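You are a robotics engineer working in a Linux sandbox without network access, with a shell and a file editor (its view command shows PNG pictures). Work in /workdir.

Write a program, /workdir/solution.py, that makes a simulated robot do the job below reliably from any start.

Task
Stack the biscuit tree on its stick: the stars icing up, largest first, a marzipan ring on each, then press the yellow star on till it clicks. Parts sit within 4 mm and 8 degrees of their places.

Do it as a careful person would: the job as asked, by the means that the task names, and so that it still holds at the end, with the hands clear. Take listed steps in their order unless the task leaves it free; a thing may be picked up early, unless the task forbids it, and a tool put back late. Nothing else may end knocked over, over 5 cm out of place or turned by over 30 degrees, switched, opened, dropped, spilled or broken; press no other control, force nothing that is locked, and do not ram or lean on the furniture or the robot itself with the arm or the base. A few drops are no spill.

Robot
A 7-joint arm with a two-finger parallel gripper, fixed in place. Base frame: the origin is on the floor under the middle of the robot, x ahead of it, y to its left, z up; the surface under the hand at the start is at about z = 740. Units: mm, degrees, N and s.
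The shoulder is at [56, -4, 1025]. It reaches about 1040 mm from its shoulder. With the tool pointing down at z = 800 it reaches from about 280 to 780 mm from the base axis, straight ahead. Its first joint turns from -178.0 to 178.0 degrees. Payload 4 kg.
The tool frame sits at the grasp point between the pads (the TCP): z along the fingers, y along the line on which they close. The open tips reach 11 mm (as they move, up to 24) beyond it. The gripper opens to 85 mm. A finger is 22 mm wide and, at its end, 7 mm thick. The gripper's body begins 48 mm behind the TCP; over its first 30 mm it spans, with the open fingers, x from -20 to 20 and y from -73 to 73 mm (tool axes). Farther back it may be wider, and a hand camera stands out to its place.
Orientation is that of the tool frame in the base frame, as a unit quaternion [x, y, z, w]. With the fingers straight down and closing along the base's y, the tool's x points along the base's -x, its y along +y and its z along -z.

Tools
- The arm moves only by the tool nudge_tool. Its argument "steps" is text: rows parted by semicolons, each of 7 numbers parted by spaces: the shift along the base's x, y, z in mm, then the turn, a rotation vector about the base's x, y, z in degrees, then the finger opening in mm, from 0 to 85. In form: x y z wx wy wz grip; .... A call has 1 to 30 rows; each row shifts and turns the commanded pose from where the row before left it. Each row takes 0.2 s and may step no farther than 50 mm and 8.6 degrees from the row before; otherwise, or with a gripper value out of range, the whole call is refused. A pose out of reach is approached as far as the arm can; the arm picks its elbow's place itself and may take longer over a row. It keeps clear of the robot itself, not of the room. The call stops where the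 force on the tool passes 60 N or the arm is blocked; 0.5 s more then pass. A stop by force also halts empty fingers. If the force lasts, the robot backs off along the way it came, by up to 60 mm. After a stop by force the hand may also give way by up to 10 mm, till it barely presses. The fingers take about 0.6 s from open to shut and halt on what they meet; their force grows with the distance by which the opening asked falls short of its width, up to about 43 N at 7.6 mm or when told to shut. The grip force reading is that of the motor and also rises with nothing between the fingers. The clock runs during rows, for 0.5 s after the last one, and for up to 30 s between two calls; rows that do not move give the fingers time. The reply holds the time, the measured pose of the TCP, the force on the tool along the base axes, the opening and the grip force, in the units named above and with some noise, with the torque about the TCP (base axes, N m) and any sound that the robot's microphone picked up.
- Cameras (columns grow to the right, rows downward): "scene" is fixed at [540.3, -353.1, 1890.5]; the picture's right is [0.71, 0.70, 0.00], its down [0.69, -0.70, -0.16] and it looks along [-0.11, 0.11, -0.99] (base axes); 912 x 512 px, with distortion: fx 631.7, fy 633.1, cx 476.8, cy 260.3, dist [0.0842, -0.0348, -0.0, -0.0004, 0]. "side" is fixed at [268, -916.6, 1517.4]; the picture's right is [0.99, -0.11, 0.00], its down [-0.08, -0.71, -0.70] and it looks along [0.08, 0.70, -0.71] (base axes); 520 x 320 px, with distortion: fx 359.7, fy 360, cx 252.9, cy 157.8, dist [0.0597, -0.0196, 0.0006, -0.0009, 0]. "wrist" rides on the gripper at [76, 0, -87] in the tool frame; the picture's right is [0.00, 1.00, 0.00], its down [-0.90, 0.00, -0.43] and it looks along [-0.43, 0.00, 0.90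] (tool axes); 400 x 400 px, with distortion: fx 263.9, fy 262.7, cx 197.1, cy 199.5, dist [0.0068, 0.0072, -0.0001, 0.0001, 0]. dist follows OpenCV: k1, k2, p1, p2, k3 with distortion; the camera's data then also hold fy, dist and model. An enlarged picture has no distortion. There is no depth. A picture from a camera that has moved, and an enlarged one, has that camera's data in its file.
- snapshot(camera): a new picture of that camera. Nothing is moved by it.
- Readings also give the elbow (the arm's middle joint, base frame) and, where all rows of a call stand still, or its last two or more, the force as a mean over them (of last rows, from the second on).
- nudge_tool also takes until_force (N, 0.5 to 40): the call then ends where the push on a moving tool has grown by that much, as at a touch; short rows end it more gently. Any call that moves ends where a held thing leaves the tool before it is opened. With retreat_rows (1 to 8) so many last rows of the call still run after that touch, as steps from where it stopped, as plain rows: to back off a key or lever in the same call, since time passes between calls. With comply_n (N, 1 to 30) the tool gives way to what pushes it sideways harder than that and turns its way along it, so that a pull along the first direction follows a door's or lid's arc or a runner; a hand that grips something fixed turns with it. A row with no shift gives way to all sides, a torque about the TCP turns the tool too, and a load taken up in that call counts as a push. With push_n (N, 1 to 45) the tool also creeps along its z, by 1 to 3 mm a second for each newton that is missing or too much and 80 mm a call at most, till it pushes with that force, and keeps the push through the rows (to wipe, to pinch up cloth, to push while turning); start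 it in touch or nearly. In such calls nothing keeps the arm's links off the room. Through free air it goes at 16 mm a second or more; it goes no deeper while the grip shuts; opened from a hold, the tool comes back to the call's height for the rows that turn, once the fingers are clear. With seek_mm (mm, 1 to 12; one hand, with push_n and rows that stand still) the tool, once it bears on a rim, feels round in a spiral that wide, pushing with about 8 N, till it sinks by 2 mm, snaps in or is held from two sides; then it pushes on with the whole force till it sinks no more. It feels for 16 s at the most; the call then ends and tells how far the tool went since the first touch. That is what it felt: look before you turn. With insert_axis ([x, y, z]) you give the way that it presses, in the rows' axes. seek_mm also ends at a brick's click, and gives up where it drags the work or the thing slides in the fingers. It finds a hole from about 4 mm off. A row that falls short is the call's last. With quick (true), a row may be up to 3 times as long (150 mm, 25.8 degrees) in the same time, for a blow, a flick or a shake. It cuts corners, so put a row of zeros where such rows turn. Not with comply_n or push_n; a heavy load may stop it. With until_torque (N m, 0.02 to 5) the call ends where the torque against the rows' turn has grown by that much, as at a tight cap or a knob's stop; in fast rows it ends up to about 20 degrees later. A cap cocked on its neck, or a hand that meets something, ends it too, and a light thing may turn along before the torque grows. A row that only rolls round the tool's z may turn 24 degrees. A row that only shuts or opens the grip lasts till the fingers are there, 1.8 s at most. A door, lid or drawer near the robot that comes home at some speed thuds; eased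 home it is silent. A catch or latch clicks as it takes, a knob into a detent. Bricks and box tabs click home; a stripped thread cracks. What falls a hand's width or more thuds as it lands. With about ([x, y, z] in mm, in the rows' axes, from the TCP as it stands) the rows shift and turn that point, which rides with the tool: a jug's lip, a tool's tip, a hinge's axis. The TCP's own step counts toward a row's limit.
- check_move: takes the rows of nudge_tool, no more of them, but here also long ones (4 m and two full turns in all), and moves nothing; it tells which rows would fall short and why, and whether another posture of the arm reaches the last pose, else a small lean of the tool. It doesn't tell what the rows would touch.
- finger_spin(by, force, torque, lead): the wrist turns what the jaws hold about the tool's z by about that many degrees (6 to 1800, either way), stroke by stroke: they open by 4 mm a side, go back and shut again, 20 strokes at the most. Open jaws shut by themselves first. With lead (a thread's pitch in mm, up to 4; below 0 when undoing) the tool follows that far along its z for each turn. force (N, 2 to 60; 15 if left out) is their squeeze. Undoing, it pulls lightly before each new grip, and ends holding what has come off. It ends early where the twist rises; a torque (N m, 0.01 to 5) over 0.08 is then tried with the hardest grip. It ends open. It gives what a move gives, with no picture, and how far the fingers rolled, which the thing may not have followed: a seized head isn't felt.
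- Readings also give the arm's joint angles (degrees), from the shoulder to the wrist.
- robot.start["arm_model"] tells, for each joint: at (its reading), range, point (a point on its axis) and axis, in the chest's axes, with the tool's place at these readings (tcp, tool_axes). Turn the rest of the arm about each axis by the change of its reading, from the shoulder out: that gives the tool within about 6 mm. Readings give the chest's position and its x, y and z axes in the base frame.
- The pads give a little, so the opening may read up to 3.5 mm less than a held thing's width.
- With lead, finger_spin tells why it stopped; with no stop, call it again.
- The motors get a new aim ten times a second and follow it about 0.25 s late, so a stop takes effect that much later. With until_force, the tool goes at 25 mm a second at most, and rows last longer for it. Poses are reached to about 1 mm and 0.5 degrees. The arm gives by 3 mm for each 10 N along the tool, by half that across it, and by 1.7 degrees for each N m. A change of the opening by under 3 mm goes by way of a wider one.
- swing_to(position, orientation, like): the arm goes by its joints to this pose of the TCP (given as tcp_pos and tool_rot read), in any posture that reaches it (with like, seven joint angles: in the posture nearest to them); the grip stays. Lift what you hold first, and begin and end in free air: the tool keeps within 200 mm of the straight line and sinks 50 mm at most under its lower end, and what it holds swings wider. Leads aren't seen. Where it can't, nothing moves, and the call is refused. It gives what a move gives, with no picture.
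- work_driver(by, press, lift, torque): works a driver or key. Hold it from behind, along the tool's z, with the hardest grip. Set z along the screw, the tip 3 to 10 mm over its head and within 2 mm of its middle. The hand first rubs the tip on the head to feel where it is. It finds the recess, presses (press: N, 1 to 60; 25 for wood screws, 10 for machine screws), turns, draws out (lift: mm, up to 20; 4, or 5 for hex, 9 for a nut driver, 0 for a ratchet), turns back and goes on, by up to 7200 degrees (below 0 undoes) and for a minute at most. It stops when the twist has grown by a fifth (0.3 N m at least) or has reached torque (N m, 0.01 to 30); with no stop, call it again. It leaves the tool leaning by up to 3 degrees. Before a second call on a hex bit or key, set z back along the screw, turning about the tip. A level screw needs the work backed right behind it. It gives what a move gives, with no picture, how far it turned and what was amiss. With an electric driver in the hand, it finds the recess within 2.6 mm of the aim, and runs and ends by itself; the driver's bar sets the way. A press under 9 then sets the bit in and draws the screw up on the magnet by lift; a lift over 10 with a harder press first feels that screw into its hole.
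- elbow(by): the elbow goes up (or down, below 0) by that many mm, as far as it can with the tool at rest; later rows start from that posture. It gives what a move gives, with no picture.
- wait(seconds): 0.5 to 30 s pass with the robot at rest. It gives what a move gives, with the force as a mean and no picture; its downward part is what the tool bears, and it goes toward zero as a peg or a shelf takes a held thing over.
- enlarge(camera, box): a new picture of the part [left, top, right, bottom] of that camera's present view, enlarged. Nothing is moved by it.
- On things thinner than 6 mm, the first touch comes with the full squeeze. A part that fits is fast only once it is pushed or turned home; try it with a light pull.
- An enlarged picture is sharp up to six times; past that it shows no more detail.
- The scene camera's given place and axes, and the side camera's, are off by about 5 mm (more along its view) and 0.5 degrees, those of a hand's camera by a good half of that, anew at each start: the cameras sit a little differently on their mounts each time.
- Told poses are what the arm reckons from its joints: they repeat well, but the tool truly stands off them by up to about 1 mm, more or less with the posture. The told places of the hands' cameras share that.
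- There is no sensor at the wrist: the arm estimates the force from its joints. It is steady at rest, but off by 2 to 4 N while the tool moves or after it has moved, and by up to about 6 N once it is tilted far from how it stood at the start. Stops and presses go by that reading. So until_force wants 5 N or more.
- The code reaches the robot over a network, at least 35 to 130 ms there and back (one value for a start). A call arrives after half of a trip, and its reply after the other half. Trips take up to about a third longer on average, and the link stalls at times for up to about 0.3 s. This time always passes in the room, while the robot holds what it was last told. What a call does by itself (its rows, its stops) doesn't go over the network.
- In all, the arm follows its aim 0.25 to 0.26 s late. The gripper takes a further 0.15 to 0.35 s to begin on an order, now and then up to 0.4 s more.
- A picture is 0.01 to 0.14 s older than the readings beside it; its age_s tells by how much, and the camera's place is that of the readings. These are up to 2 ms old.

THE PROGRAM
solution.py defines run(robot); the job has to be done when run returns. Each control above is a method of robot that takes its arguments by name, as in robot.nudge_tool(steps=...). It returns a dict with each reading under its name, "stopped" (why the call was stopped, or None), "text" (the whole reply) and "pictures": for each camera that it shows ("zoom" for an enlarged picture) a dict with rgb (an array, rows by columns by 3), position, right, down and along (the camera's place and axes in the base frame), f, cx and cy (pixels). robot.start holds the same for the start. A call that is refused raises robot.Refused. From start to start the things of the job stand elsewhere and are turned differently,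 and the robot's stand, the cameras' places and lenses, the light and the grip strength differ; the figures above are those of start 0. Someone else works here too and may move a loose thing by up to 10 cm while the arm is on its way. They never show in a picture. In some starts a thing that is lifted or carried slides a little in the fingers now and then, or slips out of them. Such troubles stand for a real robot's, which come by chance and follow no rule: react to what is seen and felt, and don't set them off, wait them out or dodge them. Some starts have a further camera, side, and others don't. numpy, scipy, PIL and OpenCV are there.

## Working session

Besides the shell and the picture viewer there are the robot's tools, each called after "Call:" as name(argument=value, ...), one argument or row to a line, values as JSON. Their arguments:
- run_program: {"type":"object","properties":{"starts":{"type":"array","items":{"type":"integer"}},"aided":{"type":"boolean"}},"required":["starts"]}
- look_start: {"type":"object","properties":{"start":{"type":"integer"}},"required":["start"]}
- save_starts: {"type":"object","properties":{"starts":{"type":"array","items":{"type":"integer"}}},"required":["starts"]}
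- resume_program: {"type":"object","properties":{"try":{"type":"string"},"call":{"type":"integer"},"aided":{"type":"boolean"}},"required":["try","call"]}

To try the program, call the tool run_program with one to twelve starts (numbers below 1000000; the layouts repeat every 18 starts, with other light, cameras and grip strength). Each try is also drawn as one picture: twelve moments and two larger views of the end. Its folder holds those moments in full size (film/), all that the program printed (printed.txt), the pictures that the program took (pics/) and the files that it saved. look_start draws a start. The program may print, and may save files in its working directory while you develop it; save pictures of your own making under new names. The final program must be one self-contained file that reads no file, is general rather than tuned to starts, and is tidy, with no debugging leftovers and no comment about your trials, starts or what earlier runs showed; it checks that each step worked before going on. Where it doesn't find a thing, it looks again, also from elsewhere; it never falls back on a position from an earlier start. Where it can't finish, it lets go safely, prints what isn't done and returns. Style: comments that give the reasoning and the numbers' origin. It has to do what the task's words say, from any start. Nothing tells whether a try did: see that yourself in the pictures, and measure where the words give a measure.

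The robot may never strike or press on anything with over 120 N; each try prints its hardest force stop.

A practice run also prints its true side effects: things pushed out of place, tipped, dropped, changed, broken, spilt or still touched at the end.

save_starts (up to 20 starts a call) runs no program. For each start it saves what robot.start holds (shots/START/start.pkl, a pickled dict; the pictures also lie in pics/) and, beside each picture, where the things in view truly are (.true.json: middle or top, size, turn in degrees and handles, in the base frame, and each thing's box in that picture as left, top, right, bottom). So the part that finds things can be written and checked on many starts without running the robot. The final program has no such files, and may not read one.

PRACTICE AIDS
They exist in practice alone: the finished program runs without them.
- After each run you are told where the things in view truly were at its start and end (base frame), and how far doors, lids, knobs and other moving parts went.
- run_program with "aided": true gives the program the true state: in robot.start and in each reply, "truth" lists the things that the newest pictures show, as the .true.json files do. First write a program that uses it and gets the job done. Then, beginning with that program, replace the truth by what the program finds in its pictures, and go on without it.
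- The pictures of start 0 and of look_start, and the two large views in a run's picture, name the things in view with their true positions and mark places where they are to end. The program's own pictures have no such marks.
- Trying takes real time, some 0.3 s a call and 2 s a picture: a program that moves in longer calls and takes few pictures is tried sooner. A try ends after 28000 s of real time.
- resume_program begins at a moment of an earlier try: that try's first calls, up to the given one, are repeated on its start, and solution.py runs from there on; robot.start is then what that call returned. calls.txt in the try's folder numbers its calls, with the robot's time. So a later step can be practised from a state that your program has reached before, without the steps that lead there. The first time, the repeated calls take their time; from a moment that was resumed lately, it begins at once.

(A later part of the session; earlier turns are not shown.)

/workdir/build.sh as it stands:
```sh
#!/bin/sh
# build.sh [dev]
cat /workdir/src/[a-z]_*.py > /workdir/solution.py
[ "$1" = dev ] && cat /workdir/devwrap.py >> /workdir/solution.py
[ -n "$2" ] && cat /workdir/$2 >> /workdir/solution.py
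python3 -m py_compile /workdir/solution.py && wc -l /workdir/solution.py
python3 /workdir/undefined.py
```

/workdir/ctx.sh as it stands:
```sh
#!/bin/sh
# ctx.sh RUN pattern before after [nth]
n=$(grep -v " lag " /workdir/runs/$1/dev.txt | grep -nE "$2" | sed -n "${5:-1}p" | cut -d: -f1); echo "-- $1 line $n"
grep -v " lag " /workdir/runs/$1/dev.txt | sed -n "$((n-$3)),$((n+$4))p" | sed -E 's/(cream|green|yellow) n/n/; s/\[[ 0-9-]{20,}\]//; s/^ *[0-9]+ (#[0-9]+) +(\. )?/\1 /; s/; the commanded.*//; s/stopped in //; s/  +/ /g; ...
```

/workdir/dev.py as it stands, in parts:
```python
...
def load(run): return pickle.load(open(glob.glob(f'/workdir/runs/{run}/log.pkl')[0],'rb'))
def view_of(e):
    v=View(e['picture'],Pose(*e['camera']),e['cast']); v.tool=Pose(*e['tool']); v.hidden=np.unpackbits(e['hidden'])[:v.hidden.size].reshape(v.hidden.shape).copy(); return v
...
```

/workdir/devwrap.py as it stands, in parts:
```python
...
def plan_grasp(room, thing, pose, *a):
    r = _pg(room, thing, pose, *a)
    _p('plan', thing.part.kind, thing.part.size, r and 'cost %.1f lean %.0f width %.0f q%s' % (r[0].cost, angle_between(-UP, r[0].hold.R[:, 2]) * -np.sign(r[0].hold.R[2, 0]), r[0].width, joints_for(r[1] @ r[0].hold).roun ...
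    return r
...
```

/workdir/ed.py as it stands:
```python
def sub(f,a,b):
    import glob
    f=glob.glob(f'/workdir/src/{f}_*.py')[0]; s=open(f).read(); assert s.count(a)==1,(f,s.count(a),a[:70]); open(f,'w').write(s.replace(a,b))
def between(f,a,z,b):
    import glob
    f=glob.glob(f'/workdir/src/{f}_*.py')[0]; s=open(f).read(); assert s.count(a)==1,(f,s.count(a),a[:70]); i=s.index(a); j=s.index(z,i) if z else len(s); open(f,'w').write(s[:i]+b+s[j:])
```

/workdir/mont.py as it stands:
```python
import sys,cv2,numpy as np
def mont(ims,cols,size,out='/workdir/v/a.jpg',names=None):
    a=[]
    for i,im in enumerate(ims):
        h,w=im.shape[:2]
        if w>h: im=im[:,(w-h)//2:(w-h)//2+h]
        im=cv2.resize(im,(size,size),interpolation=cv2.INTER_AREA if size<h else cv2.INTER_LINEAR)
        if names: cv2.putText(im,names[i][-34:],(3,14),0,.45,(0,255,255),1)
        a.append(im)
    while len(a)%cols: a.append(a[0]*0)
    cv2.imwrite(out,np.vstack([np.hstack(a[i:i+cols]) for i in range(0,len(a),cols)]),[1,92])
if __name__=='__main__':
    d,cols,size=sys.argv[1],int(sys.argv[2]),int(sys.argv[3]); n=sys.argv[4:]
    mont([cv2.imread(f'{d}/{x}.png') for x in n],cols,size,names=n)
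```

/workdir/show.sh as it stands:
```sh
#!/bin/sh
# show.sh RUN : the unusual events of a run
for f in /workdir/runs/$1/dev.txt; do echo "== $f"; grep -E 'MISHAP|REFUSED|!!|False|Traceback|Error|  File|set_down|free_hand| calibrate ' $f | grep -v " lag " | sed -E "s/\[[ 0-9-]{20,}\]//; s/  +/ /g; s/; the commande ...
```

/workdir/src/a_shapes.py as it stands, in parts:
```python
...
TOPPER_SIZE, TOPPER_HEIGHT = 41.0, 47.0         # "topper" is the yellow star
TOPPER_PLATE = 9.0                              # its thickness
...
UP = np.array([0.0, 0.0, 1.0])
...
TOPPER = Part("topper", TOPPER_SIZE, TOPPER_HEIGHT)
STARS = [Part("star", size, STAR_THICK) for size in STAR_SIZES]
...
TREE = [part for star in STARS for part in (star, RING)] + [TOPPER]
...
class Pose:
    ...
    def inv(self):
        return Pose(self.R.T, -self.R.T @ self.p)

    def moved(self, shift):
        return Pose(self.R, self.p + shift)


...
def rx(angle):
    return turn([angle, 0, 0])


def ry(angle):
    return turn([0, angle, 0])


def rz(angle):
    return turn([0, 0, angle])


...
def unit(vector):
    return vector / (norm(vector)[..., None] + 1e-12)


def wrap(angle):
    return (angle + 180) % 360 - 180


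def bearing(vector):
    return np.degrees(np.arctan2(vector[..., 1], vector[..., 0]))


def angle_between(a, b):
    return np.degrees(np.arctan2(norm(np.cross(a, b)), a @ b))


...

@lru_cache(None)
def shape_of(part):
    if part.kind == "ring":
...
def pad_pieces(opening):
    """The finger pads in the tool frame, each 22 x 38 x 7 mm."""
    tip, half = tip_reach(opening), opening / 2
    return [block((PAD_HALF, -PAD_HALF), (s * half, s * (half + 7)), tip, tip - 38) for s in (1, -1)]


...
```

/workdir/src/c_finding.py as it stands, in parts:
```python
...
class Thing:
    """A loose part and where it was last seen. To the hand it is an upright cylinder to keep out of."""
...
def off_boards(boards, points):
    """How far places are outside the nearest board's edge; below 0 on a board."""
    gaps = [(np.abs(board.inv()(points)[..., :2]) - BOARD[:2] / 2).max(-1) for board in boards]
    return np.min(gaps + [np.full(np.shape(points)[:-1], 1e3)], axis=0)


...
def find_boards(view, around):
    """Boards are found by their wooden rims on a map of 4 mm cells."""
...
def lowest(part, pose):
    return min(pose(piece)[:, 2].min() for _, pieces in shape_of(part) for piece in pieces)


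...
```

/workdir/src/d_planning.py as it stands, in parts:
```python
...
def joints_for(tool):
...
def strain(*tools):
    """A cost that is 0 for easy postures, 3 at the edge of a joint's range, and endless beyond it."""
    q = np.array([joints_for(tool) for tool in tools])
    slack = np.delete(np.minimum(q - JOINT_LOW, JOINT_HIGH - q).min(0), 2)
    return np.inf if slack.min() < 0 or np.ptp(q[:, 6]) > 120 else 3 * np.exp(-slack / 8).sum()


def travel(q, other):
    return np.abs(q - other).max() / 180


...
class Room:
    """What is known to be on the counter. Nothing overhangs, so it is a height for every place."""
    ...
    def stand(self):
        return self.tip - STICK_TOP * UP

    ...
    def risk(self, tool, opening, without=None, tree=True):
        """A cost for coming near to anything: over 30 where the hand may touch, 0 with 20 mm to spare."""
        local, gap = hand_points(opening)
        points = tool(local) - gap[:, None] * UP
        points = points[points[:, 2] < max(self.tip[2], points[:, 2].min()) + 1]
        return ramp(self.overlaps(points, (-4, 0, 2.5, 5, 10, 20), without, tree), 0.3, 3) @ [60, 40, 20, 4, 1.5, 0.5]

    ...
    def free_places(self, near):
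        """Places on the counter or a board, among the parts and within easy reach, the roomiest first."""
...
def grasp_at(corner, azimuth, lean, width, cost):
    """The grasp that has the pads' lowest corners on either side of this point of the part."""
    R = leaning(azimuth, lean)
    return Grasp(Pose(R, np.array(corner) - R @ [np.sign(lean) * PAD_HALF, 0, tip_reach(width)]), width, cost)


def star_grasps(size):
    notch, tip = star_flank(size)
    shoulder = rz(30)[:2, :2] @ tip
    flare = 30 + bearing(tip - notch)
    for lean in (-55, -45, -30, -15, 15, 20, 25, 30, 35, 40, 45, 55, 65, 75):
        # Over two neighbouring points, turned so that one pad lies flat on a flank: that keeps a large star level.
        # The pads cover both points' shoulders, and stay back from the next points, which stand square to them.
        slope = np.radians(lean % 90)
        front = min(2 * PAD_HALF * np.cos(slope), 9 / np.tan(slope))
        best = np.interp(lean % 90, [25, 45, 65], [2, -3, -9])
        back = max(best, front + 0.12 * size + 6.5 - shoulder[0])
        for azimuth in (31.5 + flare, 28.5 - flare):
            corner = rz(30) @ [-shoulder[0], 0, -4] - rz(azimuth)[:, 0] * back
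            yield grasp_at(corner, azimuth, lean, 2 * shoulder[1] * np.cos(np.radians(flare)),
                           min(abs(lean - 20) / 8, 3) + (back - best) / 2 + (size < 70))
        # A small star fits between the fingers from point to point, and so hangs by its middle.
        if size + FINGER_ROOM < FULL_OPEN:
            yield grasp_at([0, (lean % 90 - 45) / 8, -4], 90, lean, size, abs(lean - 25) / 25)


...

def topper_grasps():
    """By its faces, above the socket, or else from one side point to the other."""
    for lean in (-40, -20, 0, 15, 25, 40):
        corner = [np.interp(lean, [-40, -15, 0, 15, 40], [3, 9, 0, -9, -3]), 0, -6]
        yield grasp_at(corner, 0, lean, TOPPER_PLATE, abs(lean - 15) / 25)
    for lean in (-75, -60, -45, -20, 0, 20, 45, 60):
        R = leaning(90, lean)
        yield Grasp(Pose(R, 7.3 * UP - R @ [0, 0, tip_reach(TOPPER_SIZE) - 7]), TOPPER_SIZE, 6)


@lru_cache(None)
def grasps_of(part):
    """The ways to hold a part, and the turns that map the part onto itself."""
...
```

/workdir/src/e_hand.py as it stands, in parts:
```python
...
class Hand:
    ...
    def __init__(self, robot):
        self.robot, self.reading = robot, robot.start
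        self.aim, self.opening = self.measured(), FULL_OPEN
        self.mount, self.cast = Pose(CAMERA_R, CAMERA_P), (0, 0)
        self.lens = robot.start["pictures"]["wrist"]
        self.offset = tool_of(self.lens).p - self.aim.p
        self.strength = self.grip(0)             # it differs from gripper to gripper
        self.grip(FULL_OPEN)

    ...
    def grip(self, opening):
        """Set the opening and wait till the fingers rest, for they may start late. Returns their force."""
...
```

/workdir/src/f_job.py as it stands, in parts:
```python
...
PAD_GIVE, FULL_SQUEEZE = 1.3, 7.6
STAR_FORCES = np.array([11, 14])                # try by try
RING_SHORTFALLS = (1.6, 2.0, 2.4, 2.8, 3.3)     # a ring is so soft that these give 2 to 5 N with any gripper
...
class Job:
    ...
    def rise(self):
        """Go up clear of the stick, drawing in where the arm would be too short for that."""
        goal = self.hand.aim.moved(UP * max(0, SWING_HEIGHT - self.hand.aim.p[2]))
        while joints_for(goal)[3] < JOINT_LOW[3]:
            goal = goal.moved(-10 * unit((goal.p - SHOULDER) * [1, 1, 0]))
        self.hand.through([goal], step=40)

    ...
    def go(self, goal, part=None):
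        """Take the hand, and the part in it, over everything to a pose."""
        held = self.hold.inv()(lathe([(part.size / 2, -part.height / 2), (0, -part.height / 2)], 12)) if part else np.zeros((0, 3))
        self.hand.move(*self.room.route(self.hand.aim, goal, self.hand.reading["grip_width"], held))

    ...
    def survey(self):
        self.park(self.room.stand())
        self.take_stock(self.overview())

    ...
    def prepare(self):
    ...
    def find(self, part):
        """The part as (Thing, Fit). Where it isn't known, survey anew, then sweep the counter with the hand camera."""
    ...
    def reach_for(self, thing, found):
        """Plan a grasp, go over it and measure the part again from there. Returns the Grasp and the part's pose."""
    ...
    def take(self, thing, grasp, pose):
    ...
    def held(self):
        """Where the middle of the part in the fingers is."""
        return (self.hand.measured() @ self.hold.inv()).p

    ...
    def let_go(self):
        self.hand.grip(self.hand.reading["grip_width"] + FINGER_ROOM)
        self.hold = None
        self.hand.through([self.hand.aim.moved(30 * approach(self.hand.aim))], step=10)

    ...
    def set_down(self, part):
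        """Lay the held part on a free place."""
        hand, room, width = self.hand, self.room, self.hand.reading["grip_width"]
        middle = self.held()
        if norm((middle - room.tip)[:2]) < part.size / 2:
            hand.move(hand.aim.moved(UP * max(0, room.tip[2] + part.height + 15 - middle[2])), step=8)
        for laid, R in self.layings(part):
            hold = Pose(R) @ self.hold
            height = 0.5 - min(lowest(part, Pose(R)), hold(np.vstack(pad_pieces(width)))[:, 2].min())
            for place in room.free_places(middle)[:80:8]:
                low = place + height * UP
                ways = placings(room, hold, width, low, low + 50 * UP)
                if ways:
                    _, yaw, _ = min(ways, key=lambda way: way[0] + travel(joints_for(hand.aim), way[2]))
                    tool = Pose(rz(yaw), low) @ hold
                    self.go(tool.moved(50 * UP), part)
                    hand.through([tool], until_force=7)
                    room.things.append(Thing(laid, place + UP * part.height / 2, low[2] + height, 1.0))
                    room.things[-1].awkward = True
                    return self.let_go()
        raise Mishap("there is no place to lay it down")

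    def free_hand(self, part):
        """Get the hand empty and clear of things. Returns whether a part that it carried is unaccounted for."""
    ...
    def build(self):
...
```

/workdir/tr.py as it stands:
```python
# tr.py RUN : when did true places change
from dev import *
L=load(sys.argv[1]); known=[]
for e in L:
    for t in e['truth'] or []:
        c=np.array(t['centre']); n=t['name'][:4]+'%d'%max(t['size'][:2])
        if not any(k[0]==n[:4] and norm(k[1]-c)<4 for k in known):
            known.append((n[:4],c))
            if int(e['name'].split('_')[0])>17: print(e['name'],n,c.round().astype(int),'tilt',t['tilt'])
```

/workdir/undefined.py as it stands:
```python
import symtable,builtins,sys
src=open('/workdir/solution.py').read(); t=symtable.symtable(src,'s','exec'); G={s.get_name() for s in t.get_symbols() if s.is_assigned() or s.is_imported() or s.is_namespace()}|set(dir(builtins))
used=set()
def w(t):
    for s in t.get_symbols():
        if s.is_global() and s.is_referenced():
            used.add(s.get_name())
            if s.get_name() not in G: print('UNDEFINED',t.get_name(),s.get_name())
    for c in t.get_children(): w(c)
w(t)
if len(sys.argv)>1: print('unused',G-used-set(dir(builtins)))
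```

```bash
cd /workdir && head -5 runs/024_start0/dev.txt | cut -c1-90; W=120 ./ctx.sh 024_start0 "close on it" 16 0 1;  W=120 ./ctx.sh 024_start0 "close on it" 9 0 2; grep -E "follow_stand | plan " runs/024_start0/dev.txt | cut -c1-90; grep -B2 " take " runs/024_start*/dev.txt | grep " g " | sed -E 's/.*start([0-9]+).* g ([0-9.]+ [0-9.]+).*/\1: \2/' | tr '\n' ';'; python3 tr.py 024_start0 | grep -v sight
```

```text
    0 #1    . nudge [501.4, -20.7, 1060.6] F [0.5, -0.3, -0.2] g 0.0 34.7 [-45  47 -94  80
    0 #2    . nudge [501.4, -20.7, 1060.6] F [0.7, -0.4, -0.3] g 0.0 34.5 [-45  47 -94  80
    0 #3    . nudge [501.4, -20.7, 1060.6] F [0.3, -0.3, -0.1] g 84.8 0.1 [-45  47 -94  80
    0 #4    . nudge [501.4, -20.7, 1060.6] F [0.1, -0.2, 0.1] g 84.8 0.1 [-45  47 -94  80 
    5 #6    . swing [149.6, -370.7, 1048.2] F [0.6, 3.1, 0.3] g 84.8 0.1 [-80  11  -5  94 
-- 024_start0 line 198
#167 inspect 57_inspect_2 n3 m0.80 p[757.1 -199.5 746.1] d[-0.1 -0.3 -0.9] tilt2.5 ERR[0.1 -0.5 1.1] t0
#167 plan star 48 cost 8.7 lean 25 width 27 q[-29. 74. 0. 34. -26. 73. -85.]
#168 nudge [744.2, -229.3, 877.0] F [-1.3, 2.5, -0.2] g 85.2 0.0 
#169 nudge [744.2, -228.2, 812.2] F [-2.0, 1.8, -0.7] g 85.2 0.1 
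#170 reach_for 58_reach_for_2 n2 m0.80 p[757.7 -199.8 744.9] d[0.5 -0.4 -0. ] tilt0.2 ERR[0.7 -0.8 -0.1] t0
#171 nudge [744.2, -228.2, 812.1] F [-1.2, 2.4, -1.1] g 38.4 0.1 
#172 nudge [744.2, -228.2, 812.1] F [-1.2, 2.4, -1.0] g 38.4 0.1 
#173 nudge [745.0, -228.4, 767.4] F [-1.1, 1.9, 1.0] g 38.4 0.0 
#174 nudge [744.8, -228.9, 767.2] F [-0.8, 2.3, 0.5] g 23.6 0.0 
#175 nudge [744.8, -228.8, 767.1] F [-0.7, 2.0, 0.5] g 23.6 0.1 
#176 nudge [744.8, -228.9, 767.1] F [-0.6, 2.1, 1.0] g 38.4 0.0 
#177 nudge [744.8, -228.9, 767.1] F [-0.5, 1.9, 1.1] g 38.4 0.0 
#178 nudge [744.8, -228.9, 767.1] F [-0.7, 2.2, 0.9] g 22.3 0.2 
#179 nudge [744.8, -228.8, 767.1] F [-0.9, 2.1, 1.2] g 22.3 0.1 
#180 nudge [744.8, -228.9, 767.1] F [-0.9, 1.9, 1.2] g 38.4 0.1 
#181 nudge [744.8, -228.9, 767.1] F [-0.8, 1.9, 1.2] g 38.4 0.1 
#181 MISHAP take the fingers didn't close on it properly | 58_reach_for_2 n2 m0.80 p[757.7 -199.8 744.9] d[0.5 -0.4 -0. 
-- 024_start0 line 243
#215 nudge [467.5, -182.6, 767.6] F [-2.0, 1.6, 0.7] g 38.4 0.0 
#216 nudge [467.4, -182.6, 767.5] F [-2.7, 1.7, -0.3] g 23.6 0.0 
#217 nudge [467.5, -182.6, 767.6] F [-2.6, 1.8, -0.3] g 23.6 0.1 
#218 nudge [467.8, -182.0, 767.5] F [-1.7, 2.2, -0.7] g 38.4 0.0 
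#219 nudge [467.7, -182.0, 767.5] F [-1.7, 2.2, -1.0] g 38.4 0.0 
#220 nudge [467.8, -182.0, 767.7] F [-2.1, 2.1, -1.2] g 22.3 0.2 
#221 nudge [467.8, -182.1, 767.6] F [-2.1, 2.0, -1.1] g 22.3 0.3 
#222 nudge [467.8, -182.1, 767.6] F [-2.0, 2.1, -1.5] g 37.6 0.0 
#223 nudge [467.8, -182.1, 767.7] F [-2.2, 2.0, -1.5] g 37.6 0.1 
#223 MISHAP take the fingers didn't close on it properly | 65_reach_for_2 n2 m0.80 p[489.2 -159.3 745. ] d[0.1 0.5 0.1] 
   60 #36 plan topper 41.0 cost 0.3 lean 15 width 9 q[-32.  61.   0.  58. -17.  63. -81.]
  100 #57 plan star 108 cost 0.6 lean 20 width 57 q[  14.   56.    0.   65.    0.   56. -1
  120 #68 follow_stand [ 581.5 -171.7  928. ] 24_follow_stand_0 red n1 m0.94 p[ 581.6 -171
  156 #103 plan ring 24.0 cost 4.3 lean 38 width 24 q[-46.  65.   0.  63. -35.  75. -47.]
  205 #128 plan ring 24.0 cost 36.1 lean 30 width 24 q[ -25.   38.    0.  120. -115.   13.
  208 #131 plan ring 24.0 cost 37.1 lean 38 width 24 q[ -32.   41.    0.  124. -123.   28.
  231 #146 follow_stand [ 583.6 -170.8  928. ] 50_follow_stand_1 red n1 m0.98 p[ 583.6 -17
  267 #167 plan star 48 cost 8.7 lean 25 width 27 q[-29.  74.   0.  34. -26.  73. -85.]
  297 #188 plan star 48 cost 4.1 lean 40 width 48 q[-7. 57.  0. 86. 88. 19. 68.]
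  340 #208 plan star 48 cost 8.5 lean 25 width 27 q[-41.  42.   0. 115. -56.  30. -50.]
  379 #230 plan star 48 cost 9.1 lean 25 width 27 q[ -1.  40.   0. 120.  68.  26.  45.]
  394 #240 follow_stand [ 583.6 -170.8  928. ] 69_follow_stand_2 red n1 m0.96 p[ 583.1 -17
  417 #258 plan ring 24.0 cost 2.3 lean 38 width 24 q[-36.  53.   0.  94. -35.  62. -30.]
  439 #273 follow_stand [ 583.6 -170.8  928. ] 78_follow_stand_3 red n1 m0.97 p[ 583.5 -17
  468 #292 plan topper 41.0 None
  474 #298 plan topper 41.0 None
  490 #304 plan topper 41.0 None
  497 #310 plan topper 41.0 None
  526 #324 plan topper 41.0 None
  547 #334 plan topper 41.0 None
  586 #352 plan topper 41.0 None
  624 #366 plan topper 41.0 None
0: 8.8 42.9;0: 8.8 43.1;0: 56.9 12.8;0: 56.9 12.2;0: 22.8 1.4;0: 22.8 1.3;0: 22.8 2.1;0: 22.8 2.0;0: 38.4 0.1;0: 38.4 0.1;0: 47.5 12.0;0: 47.5 12.1;0: 37.6 0.0;0: 37.6 0.1;0: 26.8 12.2;0: 26.8 12.2;0: 22.8 2.6;0: 22.8 3.1;13: 8.9 36.6;13: 8.9 37.1;13: 56.9 14.1;13: 56.9 14.4;13: 23.3 2.9;13: 23.3 2.9;20_survey_0 suga41 [ 413 -421  766] tilt 99
24_follow_stand_0 star108 [695 188 804] tilt 18
37_sees_seated_0 star108 [ 582 -171  765] tilt 0
41_survey_1 marz24 [ 559 -165  776] tilt 180
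50_follow_stand_1 marz24 [ 559 -166  821] tilt 180
55_sees_seated_1 marz24 [ 583 -170  776] tilt 180
59_inspect_2 star48 [ 759 -194  745] tilt 0
62_survey_2 star48 [ 489 -159  745] tilt 0
66_inspect_2 star48 [ 491 -155  745] tilt 0
69_follow_stand_2 star48 [ 491 -155  791] tilt 0
74_sees_seated_2 star48 [ 583 -170  787] tilt 0
78_follow_stand_3 marz24 [ 474 -101  791] tilt 0
83_sees_seated_3 marz24 [ 583 -170  798] tilt 0
```

```bash
cd /workdir && python3 - <<'E'
from ed import *
between('d','def topper_grasps','@lru_cache(None)\ndef grasps_of','''def topper_grasps():
    """By its faces, above the socket; or else, as when it has fallen over, from one side point to the other."""
    for lean in (-40, -20, 0, 15, 25, 40):
        corner = [np.interp(lean, [-40, -15, 0, 15, 40], [3, 9, 0, -9, -3]), 0, -6]
        yield grasp_at(corner, 0, lean, TOPPER_PLATE, abs(lean - 15) / 25)
    lying = Pose(rz(90) @ ry(90), 9 * UP)        # between the side points, with x towards the socket
    for lean in (-70, -55, -45, -35, -20, 20, 35, 45, 55, 70):
        grasp = grasp_at([(abs(lean) - 45) / 6, 0, -2], 180 * (lean < 0), lean, TOPPER_SIZE, 6)
        yield grasp._replace(hold=lying @ grasp.hold)


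''')
sub('d','''        for azimuth in (31.5 + flare, 28.5 - flare):''','''        for azimuth in (31.5 + flare, 28.5 - flare) if back * np.tan(slope) < 3 else ():''')
sub('e','''self.strength = self.grip(0)             # it differs from gripper to gripper''','''self.strength = self.grip(0) / 0.8       # shut on each other, the fingers show 0.8 of their full force''')
sub('f','np.array([11, 14]) ','np.array([12, 15]) ')
E
cat > t24.py <<'E'
from dev import *
L=load('024_start0'); room=Room(); room.tip=np.array([583,-170,928.]); room.boards=find_boards(view_of(L[16]),room.stand()); room.stacked=14
print([len(grasps_of(s)[0]) for s in STARS])
for p in ([413,-421,758],[450,-50,740],[800,-250,740],[300,-200,740]):
    o=[]
    for yaw in range(0,360,30):
        R=rz(yaw)@rx(99.5)@rz(7); pose=Pose(R,np.array(p)-UP*lowest(TOPPER,Pose(R))); t=Thing(TOPPER,pose.p,780,1)
        if off_boards(room.boards,pose.p)<0 and p[2]<750: pose=pose.moved(18*UP)
        r=plan_grasp(room,t,pose); o.append(r and '%.0f/%.0f'%(r[0].cost,angle_between(-UP, r[0].hold.R[:, 2]) * -np.sign(r[0].hold.R[2, 0])))
    print(p,o)
E
python3 t24.py
```

```text
[28, 28, 28, 28, 42, 38, 30]
[413, -421, 758] ['8/-70', None, None, '10/70', '7/70', '7/55', '8/70', '9/70', None, '8/-45', '7/-45', '7/-70']
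[450, -50, 740] ['8/-70', '9/70', None, '8/-70', '7/-70', '7/70', '7/-55', '9/70', None, None, None, '9/-55']
[800, -250, 740] [None, None, None, None, None, None, None, '7/55', '7/70', '8/70', '7/70', None]
[300, -200, 740] ['28/-70', '8/-70', '63/-70', None, None, '14/45', None, None, None, None, None, None]
```

```bash
cd /workdir && cat >> t24.py <<'E'
for p,yaw in (([800,-250,740],60),([450,-50,740],270),([413,-421,758],30)):
    R=rz(yaw)@rx(99.5)@rz(7); pose=Pose(R,np.array(p)-UP*lowest(TOPPER,Pose(R))); t=Thing(TOPPER,pose.p,780,1)
    for g in grasps_of(TOPPER)[0][6:]:
        for s in grasps_of(TOPPER)[1]:
            tool=pose@Pose(s)@g.hold
            if tool.R[2,2]<-.55: print(p,yaw,joints_for(tool).round(),'%.0f'%strain(tool,tool.moved(110*UP)),'%.0f'%room.risk(tool,52,t),'%.1f'%(tool(np.vstack(pad_pieces(52)))[:,2].min()-p[2]))
E
python3 t24.py | tail -n +6
```

```text
[800, -250, 740] 60 [-23.  94.   0.   1. -16. 138. 169.] inf 0 1.8
[800, -250, 740] 60 [-23.  92.   0.   1. -14. 131. 170.] inf 0 1.8
[800, -250, 740] 60 [-23.  89.   0.   1. -11. 119. 171.] inf 0 1.7
[800, -250, 740] 60 [-23.  89.   0.   1. -11. 119.  -9.] inf 0 1.7
[800, -250, 740] 60 [-23.  92.   0.   1. -14. 131. -10.] inf 0 1.8
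[800, -250, 740] 60 [-23.  94.   0.   1. -16. 138. -11.] inf 126 1.8
[450, -50, 740] 270 [ -10.   89.    0.  165. -176.  128. -167.] inf 0 1.8
[450, -50, 740] 270 [  -6.   64.    0.  161.  179.   90. -172.] inf 0 1.8
[450, -50, 740] 270 [  -3.   40.    0.  148.  172.   39. -169.] inf 0 1.7
[450, -50, 740] 270 [ -3.  40.   0. 148. 172.  39.  11.] inf 0 1.7
[450, -50, 740] 270 [ -6.  64.   0. 161. 179.  90.   8.] inf 0 1.8
[450, -50, 740] 270 [ -10.   89.    0.  165. -176.  128.   13.] inf 126 1.8
[413, -421, 758] 30 [-55.  94.   0.   1. -13. 139. 172.] inf 0 1.8
[413, -421, 758] 30 [-55.  91.   0.   1. -12. 132. 173.] inf 0 1.8
[413, -421, 758] 30 [-55.  75.   0.  30.  -9. 104. 176.] inf 0 1.7
[413, -421, 758] 30 [-55.  75.   0.  30.  -9. 104.  -4.] inf 0 1.7
[413, -421, 758] 30 [-55.  91.   0.   1. -12. 132.  -7.] inf 0 1.8
[413, -421, 758] 30 [-55.  94.   0.   1. -13. 139.  -8.] inf 0 1.8
```

```bash
cd /workdir && python3 - <<'E'
from ed import *
sub('d','''    for lean in (-70, -55, -45, -35, -20, 20, 35, 45, 55, 70):
        grasp = grasp_at([(abs(lean) - 45) / 6, 0, -2], 180 * (lean < 0), lean, TOPPER_SIZE, 6)
        yield grasp._replace(hold=lying @ grasp.hold)
''','''    for lean in (-70, -55, -45, -35, -20, 0, 20, 35, 45, 55, 70):
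        for azimuth in (0, 180):
            grasp = grasp_at([(lean - 45 * np.sign(lean)) / 6, 0, -2], azimuth, lean, TOPPER_SIZE, 6)
            yield grasp._replace(hold=lying @ grasp.hold)
''')
sub('f','''                    _, yaw, _ = min(ways, key=lambda way: way[0] + travel(joints_for(hand.aim), way[2]))
''','''                    # Should the part end on its side, it is easiest to take if it lies across the arm's reach.
                    _, yaw, _ = min(ways, key=lambda way: way[0] + travel(joints_for(hand.aim), way[2])
                                    + 5 * abs((rz(way[1]) @ R)[:2, 2] @ unit(place[:2])))
''')
E
python3 t24.py | head -5
cat > x7.py <<'E'

def _grab(j, part):
    for _ in range(6):
        thing, found = j.find(part)
        try:
            plan = j.reach_for(thing, found)
            if plan: j.take(thing, *plan); return thing
        except Mishap as e: j.free_hand(part)
def _run(R):
    j = Job(R); j.prepare(); j.prepare = lambda: None; room = j.room
    _grab(j, TOPPER); h = j.hand; p = room.free_places(j.held())[0] + 45 * UP
    hold = Pose(rx(45)) @ j.hold; want = bearing(p) + (int(room.tip[0] / 10) % 4) * 90
    t = min((Pose(rz(y), p) @ hold for y in range(0, 360, 15)), key=lambda t: strain(t) + room.risk(t, 40) + abs(wrap(bearing((t @ j.hold.inv()).R[:, 2]) - want)) / 20)
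    j.go(t, TOPPER); h.grip(70); j.let_go(); j.survey()
    TREE[:] = [TOPPER]; j.build(); j.rise()
E
./build.sh dev x7.py
```

```text
[28, 28, 28, 28, 42, 38, 30]
[413, -421, 758] ['8/90', '8/-90', '8/-90', '8/90', '7/70', '7/55', '7/90', '7/90', '8/90', '8/-45', '7/-45', '7/-70']
[450, -50, 740] ['8/-70', '9/-90', '9/-90', '8/-70', '7/-70', '7/70', '7/-55', '8/90', '9/90', '10/110', '10/110', '9/-55']
[800, -250, 740] ['33/-145', '32/-125', '32/-125', '32/-125', '32/145', None, None, '7/55', '7/70', '8/70', '7/70', None]
[300, -200, 740] ['28/-70', '8/-70', '11/70', None, None, '13/110', '10/110', '11/110', '11/110', '14/110', None, None]
1803 /workdir/solution.py
```

Call:
run_program(
  starts=[0,13,9,17],
  aided=true,
)

```text
start 0: the program ran to its end; ended at 140 s after 84 calls; force stops 0; side effects: none; picture: runs/025_start0/film.png
truly, at the start (base frame, mm): tree stand middle [581.0, -171.0, 834.0], turned -133.0 degrees; star biscuit middle [693.0, 188.0, 759.0], turned 152.0 degrees; marzipan ring middle [579.0, 142.0, 746.0], turned -81.0 degrees; star biscuit middle [238.0, -354.0, 755.0], turned 146.0 degrees; marzipan ring middle [563.0, -264.0, 746.0], turned -74.0 degrees; star biscuit middle [595.0, -459.0, 745.0], turned 164.0 degrees; marzipan ring middle [861.0, 36.0, 746.0], turned 78.0 degrees; star biscuit middle [685.0, -55.0, 763.0], turned 11.0 degrees; marzipan ring middle [341.0, -267.0, 764.0], turned -77.0 degrees; star biscuit middle [462.0, -515.0, 745.0], turned -29.0 degrees; marzipan ring middle [474.0, -102.0, 746.0], turned -86.0 degrees; star biscuit middle [858.0, -54.0, 761.0], turned -135.0 degrees; marzipan ring middle [373.0, -211.0, 764.0], turned -168.0 degrees; star biscuit middle [757.0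, -199.0, 745.0], turned -79.0 degrees; marzipan ring middle [323.0, -125.0, 746.0], turned -148.0 degrees; sugar star middle [650.0, -266.0, 763.0], turned 59.0 degrees
truly, at the end (base frame, mm): tree stand middle [581.0, -171.0, 834.0], turned -133.0 degrees; star biscuit middle [693.0, 188.0, 759.0], turned 152.0 degrees; marzipan ring middle [579.0, 142.0, 746.0], turned -81.0 degrees; star biscuit middle [238.0, -354.0, 755.0], turned 146.0 degrees; marzipan ring middle [563.0, -264.0, 746.0], turned -74.0 degrees; star biscuit middle [595.0, -459.0, 745.0], turned 164.0 degrees; marzipan ring middle [861.0, 36.0, 746.0], turned 78.0 degrees; star biscuit middle [685.0, -55.0, 763.0], turned 11.0 degrees; marzipan ring middle [341.0, -267.0, 764.0], turned -77.0 degrees; star biscuit middle [462.0, -515.0, 745.0], turned -29.0 degrees; marzipan ring middle [474.0, -102.0, 746.0], turned -86.0 degrees; star biscuit middle [858.0, -54.0, 761.0], turned -135.0 degrees; marzipan ring middle [373.0, -211.0, 764.0], turned -168.0 degrees; star biscuit middle [757.0, -199.0, 745.0], turned -79.0 degrees; marzipan ring middle [323.0, -125.0, 746.0], turned -148.0 degrees; sugar star middle [581.0, -171.0, 939.0], turned -164.0 degrees
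stacked 1 real 104 cpu 14

start 13: the program ran to its end; ended at 377 s after 179 calls; force stops 0; side effects: none; picture: runs/025_start13/film.png
truly, at the start (base frame, mm): tree stand middle [441.0, 270.0, 834.0], turned -46.0 degrees; star biscuit middle [351.0, 495.0, 763.0], turned 39.0 degrees; marzipan ring middle [73.0, 415.0, 746.0], turned 40.0 degrees; star biscuit middle [605.0, 35.0, 763.0], turned -42.0 degrees; marzipan ring middle [420.0, 575.0, 746.0], turned -121.0 degrees; star biscuit middle [617.0, 230.0, 763.0], turned -28.0 degrees; marzipan ring middle [389.0, 653.0, 746.0], turned -35.0 degrees; star biscuit middle [170.0, 549.0, 756.0], turned -81.0 degrees; marzipan ring middle [502.0, 2.0, 764.0], turned 163.0 degrees; star biscuit middle [708.0, 151.0, 763.0], turned -151.0 degrees; marzipan ring middle [646.0, -81.0, 746.0], turned 46.0 degrees; star biscuit middle [330.0, 341.0, 758.0], turned 54.0 degrees; marzipan ring middle [687.0, -26.0, 746.0], turned -76.0 degrees; star biscuit middle [323.0, 165.0, 745.0], turned -178.0 degrees; marzipan ring middle [762.0, 88.0, 746.0], turned 120.0 degrees; sugar star middle [516.0, 416.0, 763.0], turned -126.0 degrees
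truly, at the end (base frame, mm): tree stand middle [441.0, 270.0, 834.0], turned -46.0 degrees; star biscuit middle [351.0, 495.0, 763.0], turned 39.0 degrees; marzipan ring middle [73.0, 415.0, 746.0], turned 40.0 degrees; star biscuit middle [605.0, 35.0, 763.0], turned -42.0 degrees; marzipan ring middle [420.0, 575.0, 746.0], turned -121.0 degrees; star biscuit middle [617.0, 230.0, 763.0], turned -28.0 degrees; marzipan ring middle [389.0, 653.0, 746.0], turned -35.0 degrees; star biscuit middle [170.0, 549.0, 756.0], turned -81.0 degrees; marzipan ring middle [502.0, 2.0, 764.0], turned 163.0 degrees; star biscuit middle [708.0, 151.0, 763.0], turned -151.0 degrees; marzipan ring middle [646.0, -81.0, 746.0], turned 46.0 degrees; star biscuit middle [330.0, 341.0, 758.0], turned 54.0 degrees; marzipan ring middle [687.0, -26.0, 746.0], turned -76.0 degrees; star biscuit middle [323.0, 165.0, 745.0], turned -178.0 degrees; marzipan ring middle [762.0, 88.0, 746.0], turned 120.0 degrees; sugar star middle [409.0, 424.0, 748.0], turned 89.0 degrees
 line 1803, in _run
    TREE[:] = [TOPPER]; j.build(); j.rise()
                        ~~~~~~~^^
  File "solution.py", line 1671, in build
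    if not any(self.add(part) for _ in range(12)):
           ~~~^^^^^^^^^^^^^^^^^^^^^^^^^^^^^^^^^^^
  File "solution.py", line 1671, in <genexpr>
    if not any(self.add(part) for _ in range(12)):
               ~~~~~~~~^^^^^^
  File "solution.py", line 1742, in f
    try: r = g(s, *a, **k)
             ~^^^^^^^^^^^^
  File "solution.py", line 1638, in add
    thing, found = self.find(part)
                   ~~~~~~~~~^^^^^^
  File "solution.py", line 1345, in find
    raise Mishap("it is nowhere to be seen")
<run_path>.Mishap: it is nowhere to be seen

stacked 0 real 268 cpu 64

start 9: the program ran to its end; ended at 437 s after 210 calls; force stops 0; side effects: none; picture: runs/025_start9/film.png
truly, at the start (base frame, mm): tree stand middle [589.0, -152.0, 834.0], turned -134.0 degrees; star biscuit middle [770.0, -52.0, 763.0], turned -132.0 degrees; marzipan ring middle [809.0, -167.0, 746.0], turned 172.0 degrees; star biscuit middle [272.0, -360.0, 745.0], turned -30.0 degrees; marzipan ring middle [919.0, 66.0, 746.0], turned 47.0 degrees; star biscuit middle [574.0, -374.0, 756.0], turned 131.0 degrees; marzipan ring middle [613.0, 160.0, 746.0], turned 86.0 degrees; star biscuit middle [744.0, 207.0, 756.0], turned -79.0 degrees; marzipan ring middle [519.0, -69.0, 746.0], turned 51.0 degrees; star biscuit middle [509.0, -453.0, 745.0], turned 71.0 degrees; marzipan ring middle [452.0, -80.0, 746.0], turned -51.0 degrees; star biscuit middle [904.0, -1.0, 763.0], turned 42.0 degrees; marzipan ring middle [228.0, -278.0, 746.0], turned 85.0 degrees; star biscuit middle [655.0, -282.0, 745.0], turned 158.0 degrees; marzipan ring middle [424.0, -250.0, 764.0], turned -11.0 degrees; sugar star middle [402.0, -175.0, 781.0], turned -35.0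 degrees
truly, at the end (base frame, mm): tree stand middle [589.0, -152.0, 834.0], turned -134.0 degrees; star biscuit middle [770.0, -52.0, 763.0], turned -132.0 degrees; marzipan ring middle [809.0, -167.0, 746.0], turned 172.0 degrees; star biscuit middle [272.0, -360.0, 745.0], turned -30.0 degrees; marzipan ring middle [919.0, 66.0, 746.0], turned 47.0 degrees; star biscuit middle [574.0, -374.0, 756.0], turned 131.0 degrees; marzipan ring middle [613.0, 160.0, 746.0], turned 86.0 degrees; star biscuit middle [744.0, 207.0, 756.0], turned -79.0 degrees; marzipan ring middle [519.0, -69.0, 746.0], turned 51.0 degrees; star biscuit middle [509.0, -453.0, 745.0], turned 71.0 degrees; marzipan ring middle [452.0, -80.0, 746.0], turned -51.0 degrees; star biscuit middle [904.0, -1.0, 763.0], turned 42.0 degrees; marzipan ring middle [228.0, -278.0, 746.0], turned 85.0 degrees; star biscuit middle [655.0, -282.0, 745.0], turned 158.0 degrees; marzipan ring middle [424.0, -250.0, 764.0], turned -11.0 degrees; sugar star middle [507.0, -370.0, 766.0], turned 47.0 degrees
Traceback (most recent call last):
  File "solution.py", line 1766, in run
    try: _run(_Robot(robot))
         ~~~~^^^^^^^^^^^^^^^
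  File "solution.py", line 1803, in _run
    TREE[:] = [TOPPER]; j.build(); j.rise()
                        ~~~~~~~^^
  File "solution.py", line 1672, in build
    raise Mishap("every try failed")
<run_path>.Mishap: every try failed

stacked 0 real 327 cpu 80

start 17: the program ran to its end; ended at 138 s after 86 calls; force stops 0; side effects: none; picture: runs/025_start17/film.png
truly, at the start (base frame, mm): tree stand middle [444.0, 409.0, 834.0], turned 42.0 degrees; star biscuit middle [257.0, 661.0, 760.0], turned 113.0 degrees; marzipan ring middle [82.0, 362.0, 746.0], turned -12.0 degrees; star biscuit middle [523.0, 57.0, 763.0], turned -131.0 degrees; marzipan ring middle [348.0, 612.0, 746.0], turned 127.0 degrees; star biscuit middle [544.0, 278.0, 763.0], turned 1.0 degrees; marzipan ring middle [129.0, 631.0, 746.0], turned 13.0 degrees; star biscuit middle [314.0, 288.0, 745.0], turned -43.0 degrees; marzipan ring middle [593.0, 186.0, 764.0], turned -31.0 degrees; star biscuit middle [691.0, 252.0, 754.0], turned 14.0 degrees; marzipan ring middle [466.0, -23.0, 746.0], turned -33.0 degrees; star biscuit middle [9.0, 496.0, 745.0], turned -100.0 degrees; marzipan ring middle [420.0, 226.0, 764.0], turned 32.0 degrees; star biscuit middle [240.0, 522.0, 763.0], turned 44.0 degrees; marzipan ring middle [361.0, 93.0, 746.0], turned -149.0 degrees; sugar star middle [565.0, -23.0, 763.0], turned 99.0 degrees
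truly, at the end (base frame, mm): tree stand middle [444.0, 409.0, 834.0], turned 42.0 degrees; star biscuit middle [257.0, 661.0, 760.0], turned 113.0 degrees; marzipan ring middle [82.0, 362.0, 746.0], turned -12.0 degrees; star biscuit middle [523.0, 57.0, 763.0], turned -131.0 degrees; marzipan ring middle [348.0, 612.0, 746.0], turned 127.0 degrees; star biscuit middle [544.0, 278.0, 763.0], turned 1.0 degrees; marzipan ring middle [129.0, 631.0, 746.0], turned 13.0 degrees; star biscuit middle [314.0, 288.0, 745.0], turned -43.0 degrees; marzipan ring middle [593.0, 186.0, 764.0], turned -31.0 degrees; star biscuit middle [691.0, 252.0, 754.0], turned 14.0 degrees; marzipan ring middle [466.0, -23.0, 746.0], turned -33.0 degrees; star biscuit middle [9.0, 496.0, 745.0], turned -100.0 degrees; marzipan ring middle [420.0, 226.0, 764.0], turned 32.0 degrees; star biscuit middle [240.0, 522.0, 763.0], turned 44.0 degrees; marzipan ring middle [361.0, 93.0, 746.0], turned -149.0 degrees; sugar star middle [444.0, 409.0, 939.0], turned 150.0 degrees
stacked 1 real 102 cpu 12
```

```bash
cd /workdir && ./show.sh '025_*' 200; grep -h -E " plan | sight | sinks " runs/025_*/dev.txt | cut -c1-130
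```

```text
== /workdir/runs/025_start0/dev.txt
 49 #28 calibrate [-2.9 2. 2.9] [0.18, 0.13, -0.0] tip [ 581.5 -171.9 928. ]
 132 #77 . nudge [576.2, -152.0, 949.5] F [2.4, 1.3, 3.4] g 40.4 41.9 !! heard: snap
== /workdir/runs/025_start13/dev.txt
 50 #28 calibrate [ 0.3 -3.6 -2. ] [-0.18, -0.21, 0.0] tip [441.1 270.2 927.8]
 108 #58 MISHAP reach_for the hand has no room to take it | 22_inspect_0 pale yellow n45 m0.81 p[409.6 423.9 751.1] d[ 3.9 -0.1 2.9] tilt80.6 ERR[ 0.6 -0.1 3.1] t99
 114 #61 free_hand False
 114 #61 add False
 115 #64 MISHAP reach_for the hand has no room to take it | 24_inspect_0 pale yellow n45 m0.82 p[409.8 424.1 750.8] d[0.2 0.2 2.5] tilt80.7 ERR[0.8 0.1 2.8] t99
 121 #67 free_hand False
 121 #67 add False
 132 #70 MISHAP reach_for the hand has no room to take it | 26_inspect_0 pale yellow n45 m0.87 p[408.7 424.2 750.3] d[-1.1 0.1 2. ] tilt81.4 ERR[-0.3 0.2 2.3] t99
 137 #73 free_hand False
 137 #73 add False
 139 #76 MISHAP reach_for the hand has no room to take it | 28_inspect_0 pale yellow n45 m0.85 p[408.8 423.9 750.6] d[ 0.1 -0.4 2.3] tilt81.0 ERR[-0.2 -0.1 2.6] t99
 144 #79 free_hand False
 144 #79 add False
 156 #84 MISHAP reach_for the hand has no room to take it | 31_inspect_0 pale yellow n45 m0.82 p[409.9 424. 751.3] d[1.1 0.2 3. ] tilt80.4 ERR[0.9 0. 3.3] t99
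 163 #87 free_hand False
 163 #87 add False
 182 #94 MISHAP reach_for the hand has no room to take it | 35_inspect_0 pale yellow n45 m0.83 p[409.9 424.3 750.8] d[-0.1 0.3 2.6] tilt80.9 ERR[0.9 0.3 2.8] t99
 187 #97 free_hand False
 187 #97 add False
 216 #106 MISHAP reach_for the hand has no room to take it | 40_inspect_0 pale yellow n45 m0.87 p[408.8 423.9 750.4] d[-1.2 -0.4 2.2] tilt81.3 ERR[-0.2 -0.1 2.4] t99
 222 #109 free_hand False
 222 #109 add False
 254 #120 MISHAP reach_for the hand has no room to take it | 46_inspect_0 pale yellow n45 m0.88 p[408.8 423.9 750.2] d[-0. 0.1 1.9] tilt81.2 ERR[-0.2 -0.1 2.2] t99
 259 #123 free_hand False
 259 #123 add False
 286 #136 MISHAP reach_for the hand has no room to take it | 53_inspect_0 pale yellow n45 m0.81 p[410. 424.1 751.1] d[1.3 0.2 2.9] tilt80.6 ERR[1. 0.1 3.1] t99
 292 #139 free_hand False
 292 #139 add False
 328 #154 MISHAP reach_for the hand has no room to take it | 61_inspect_0 pale yellow n45 m0.88 p[409. 423.8 750.3] d[-1.1 -0.3 2. ] tilt81.3 ERR[-0. -0.2 2.3] t99
 333 #157 free_hand False
 333 #157 add False
 377 #179 MISHAP add it is nowhere to be seen | 72_survey_0 red n1 m0.98 p[441. 270.3 739.8] d[-0.1 0. -0. ] tilt0.0 ERR[-0. 0.3 -0.2] t0
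 377 #179 Traceback (most recent call last):
 File "solution.py", line 1766, in run
 File "solution.py", line 1803, in _run
 File "solution.py", line 1671, in build
 File "solution.py", line 1671, in <genexpr>
 File "solution.py", line 1742, in f
 File "solution.py", line 1638, in add
 File "solution.py", line 1345, in find
== /workdir/runs/025_start17/dev.txt
 49 #29 calibrate [ 0.7 -1.8 -4.5] [0.12, -0.08, 0.09] tip [444.3 409.1 927.7]
 86 #53 . nudge [519.9, 164.1, 957.8] F [-3.7, 0.8, -0.1] g 81.1 0.1 !! out of reach, approached as far as the arm can: row 4 (row 4: joint 6 at its end (1 is at the shoulder); short by 17.0 mm and 0.
 131 #79 . nudge [440.3, 411.5, 959.2] F [-2.9, -0.3, 4.9] g 8.9 34.7 !! heard: snap
== /workdir/runs/025_start9/dev.txt
 51 #28 calibrate [ 4.7 0.2 -5.5] [-0.06, 0.18, -0.01] tip [ 589.3 -151.6 927.8]
 106 #57 MISHAP reach_for the hand has no room to take it | 22_inspect_0 pale yellow n45 m0.83 p[ 506.5 -370. 769.6] d[-2.7 2.8 3.3] tilt81.1 ERR[-0.5 -0. 3.6] t100
 111 #60 free_hand False
 111 #60 add False
 115 #63 MISHAP reach_for the hand has no room to take it | 24_inspect_0 pale yellow n45 m0.81 p[ 506.5 -370.4 769.8] d[ 0.1 -0.4 3.5] tilt80.9 ERR[-0.5 -0.4 3.8] t100
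 120 #66 free_hand False
 120 #66 add False
 131 #69 MISHAP reach_for the hand has no room to take it | 26_inspect_0 pale yellow n45 m0.77 p[ 506.9 -370.2 770.3] d[0.4 0.2 4. ] tilt81.2 ERR[-0.1 -0.2 4.3] t100
 136 #72 free_hand False
 136 #72 add False
 138 #75 MISHAP reach_for the hand has no room to take it | 28_inspect_0 pale yellow n45 m0.79 p[ 506.7 -369.9 769.6] d[-0.1 0.2 3.4] tilt81.4 ERR[-0.3 0.1 3.6] t100
 144 #78 free_hand False
 144 #78 add False
 155 #83 MISHAP reach_for the hand has no room to take it | 31_inspect_0 pale yellow n45 m0.82 p[ 506.3 -370.4 769.6] d[-0.4 -0.5 3.4] tilt81.1 ERR[-0.7 -0.4 3.6] t100
 161 #86 free_hand False
 161 #86 add False
 176 #93 MISHAP reach_for the hand has no room to take it | 35_inspect_0 pale yellow n45 m0.79 p[ 506.7 -370.2 769.7] d[0.4 0.3 3.4] tilt80.9 ERR[-0.3 -0.2 3.7] t100
 183 #96 free_hand False
 183 #96 add False
 211 #105 MISHAP reach_for the hand has no room to take it | 40_inspect_0 pale yellow n45 m0.78 p[ 506.9 -369.9 769.5] d[0.3 0.3 3.2] tilt81.6 ERR[-0.1 0.1 3.5] t100
 217 #108 free_hand False
 217 #108 add False
 248 #119 MISHAP reach_for the hand has no room to take it | 46_inspect_0 pale yellow n45 m0.80 p[ 506.8 -370. 769.2] d[-0.1 -0.1 2.9] tilt81.7 ERR[-0.2 0. 3.2] t100
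 254 #122 free_hand False
 254 #122 add False
 282 #135 MISHAP reach_for the hand has no room to take it | 53_inspect_0 pale yellow n45 m0.81 p[ 506.3 -370.5 769.5] d[-0.5 -0.5 3.2] tilt80.8 ERR[-0.7 -0.5 3.5] t100
 287 #138 free_hand False
 287 #138 add False
 324 #153 MISHAP reach_for the hand has no room to take it | 61_inspect_0 pale yellow n45 m0.78 p[ 506.8 -369.9 769.1] d[0.5 0.5 2.8] tilt81.3 ERR[-0.2 0.1 3.1] t100
 330 #156 free_hand False
 330 #156 add False
 387 #185 MISHAP reach_for the hand has no room to take it | 78_inspect_0 pale yellow n45 m0.81 p[ 506.9 -369.9 769. ] d[0.1 0. 2.7] tilt81.6 ERR[-0.1 0.1 3. ] t100
 392 #188 free_hand False
 392 #188 add False
 432 #207 MISHAP reach_for the hand has no room to take it | 88_inspect_0 pale yellow n45 m0.74 p[ 506.5 -369.9 767.6] d[-0.5 -0. 1.3] tilt80.8 ERR[-0.5 0.1 1.6] t100
 437 #210 free_hand False
 437 #210 add False
 437 #210 Traceback (most recent call last):
 File "solution.py", line 1766, in run
 File "solution.py", line 1803, in _run
 File "solution.py", line 1672, in build
   62 #36 plan topper 41.0 cost 0.3 lean 15 width 9 q[-32.  61.   0.  58. -17.  63. -81.]
  101 #57 plan topper 41.0 cost 7.5 lean 90 width 41 q[-53.  56.   0.  67.  -3.  68. 128.]
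  127 #70 sight 25_sight_0 pale yellow n10 m0.57 p[ 581.1 -172.6  972.8] d[ 0.3 -2.3  2.1] tilt1.6 ERR[ 1.1 -2.6  1.8] t1
  129 #72 sight 26_sight_0 pale yellow n10 m0.55 p[ 583.7 -185.9  967.3] d[  2.4 -14.1   4.1] tilt14.2 ERR[  2.7 -15.9  12.3] t0
  132 #76 sight 27_sight_0 pale yellow n10 m0.54 p[ 581.4 -173.   946.2] d[-0.1  0.4 -3.6] tilt1.1 ERR[ 0.4 -2.   2.2] t0
  132 #76 sinks True topper41 z -5.8 slid [0.04 -0.01 -0.05] tilt 0.3
   63 #36 plan topper 41.0 cost 0.9 lean 0 width 9 q[42. 56.  0. 66.  0. 58. 12.]
  108 #58 plan topper 41.0 None
  115 #64 plan topper 41.0 None
  132 #70 plan topper 41.0 None
  139 #76 plan topper 41.0 None
  156 #84 plan topper 41.0 None
  182 #94 plan topper 41.0 None
  216 #106 plan topper 41.0 None
  254 #120 plan topper 41.0 None
  286 #136 plan topper 41.0 None
  328 #154 plan topper 41.0 None
   63 #37 plan topper 41.0 cost 0.4 lean 15 width 9 q[-12.  47.   0.  89. -18.  51. -57.]
  102 #58 plan topper 41.0 cost 0.4 lean 15 width 9 q[31. 42.  0. 97. 15. 52. 41.]
  126 #71 sight 25_sight_0 pale yellow n1 m1.00 p[445.8 409.5 970.2] d[ 0.6  1.  -0.8] tilt0.2 ERR[-0.2  0.5 -0.8] t1
  127 #73 sight 26_sight_0 pale yellow n1 m0.95 p[445.5 408.4 956.5] d[ 0.1 -0.1 -0.1] tilt0.2 ERR[ 0.5  0.4 -0.5] t1
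  130 #77 sight 27_sight_0 pale yellow n1 m0.94 p[444.6 409.  945.3] d[ 0.1 -0.  -0.1] tilt0.3 ERR[ 0.6 -0.  -0.7] t1
  130 #77 sinks True topper41 z -5.6 slid [0.10 0.05 -0.08] tilt 0.2
   67 #36 plan topper 41.0 cost 0.6 lean 15 width 9 q[-28.  40.   0. 101.  -2.  54.  -5.]
  106 #57 plan topper 41.0 None
  115 #63 plan topper 41.0 None
  131 #69 plan topper 41.0 None
  138 #75 plan topper 41.0 None
  155 #83 plan topper 41.0 None
  176 #93 plan topper 41.0 None
  211 #105 plan topper 41.0 None
  248 #119 plan topper 41.0 None
  282 #135 plan topper 41.0 None
  324 #153 plan topper 41.0 None
  387 #185 plan topper 41.0 None
  432 #207 plan topper 41.0 None
```

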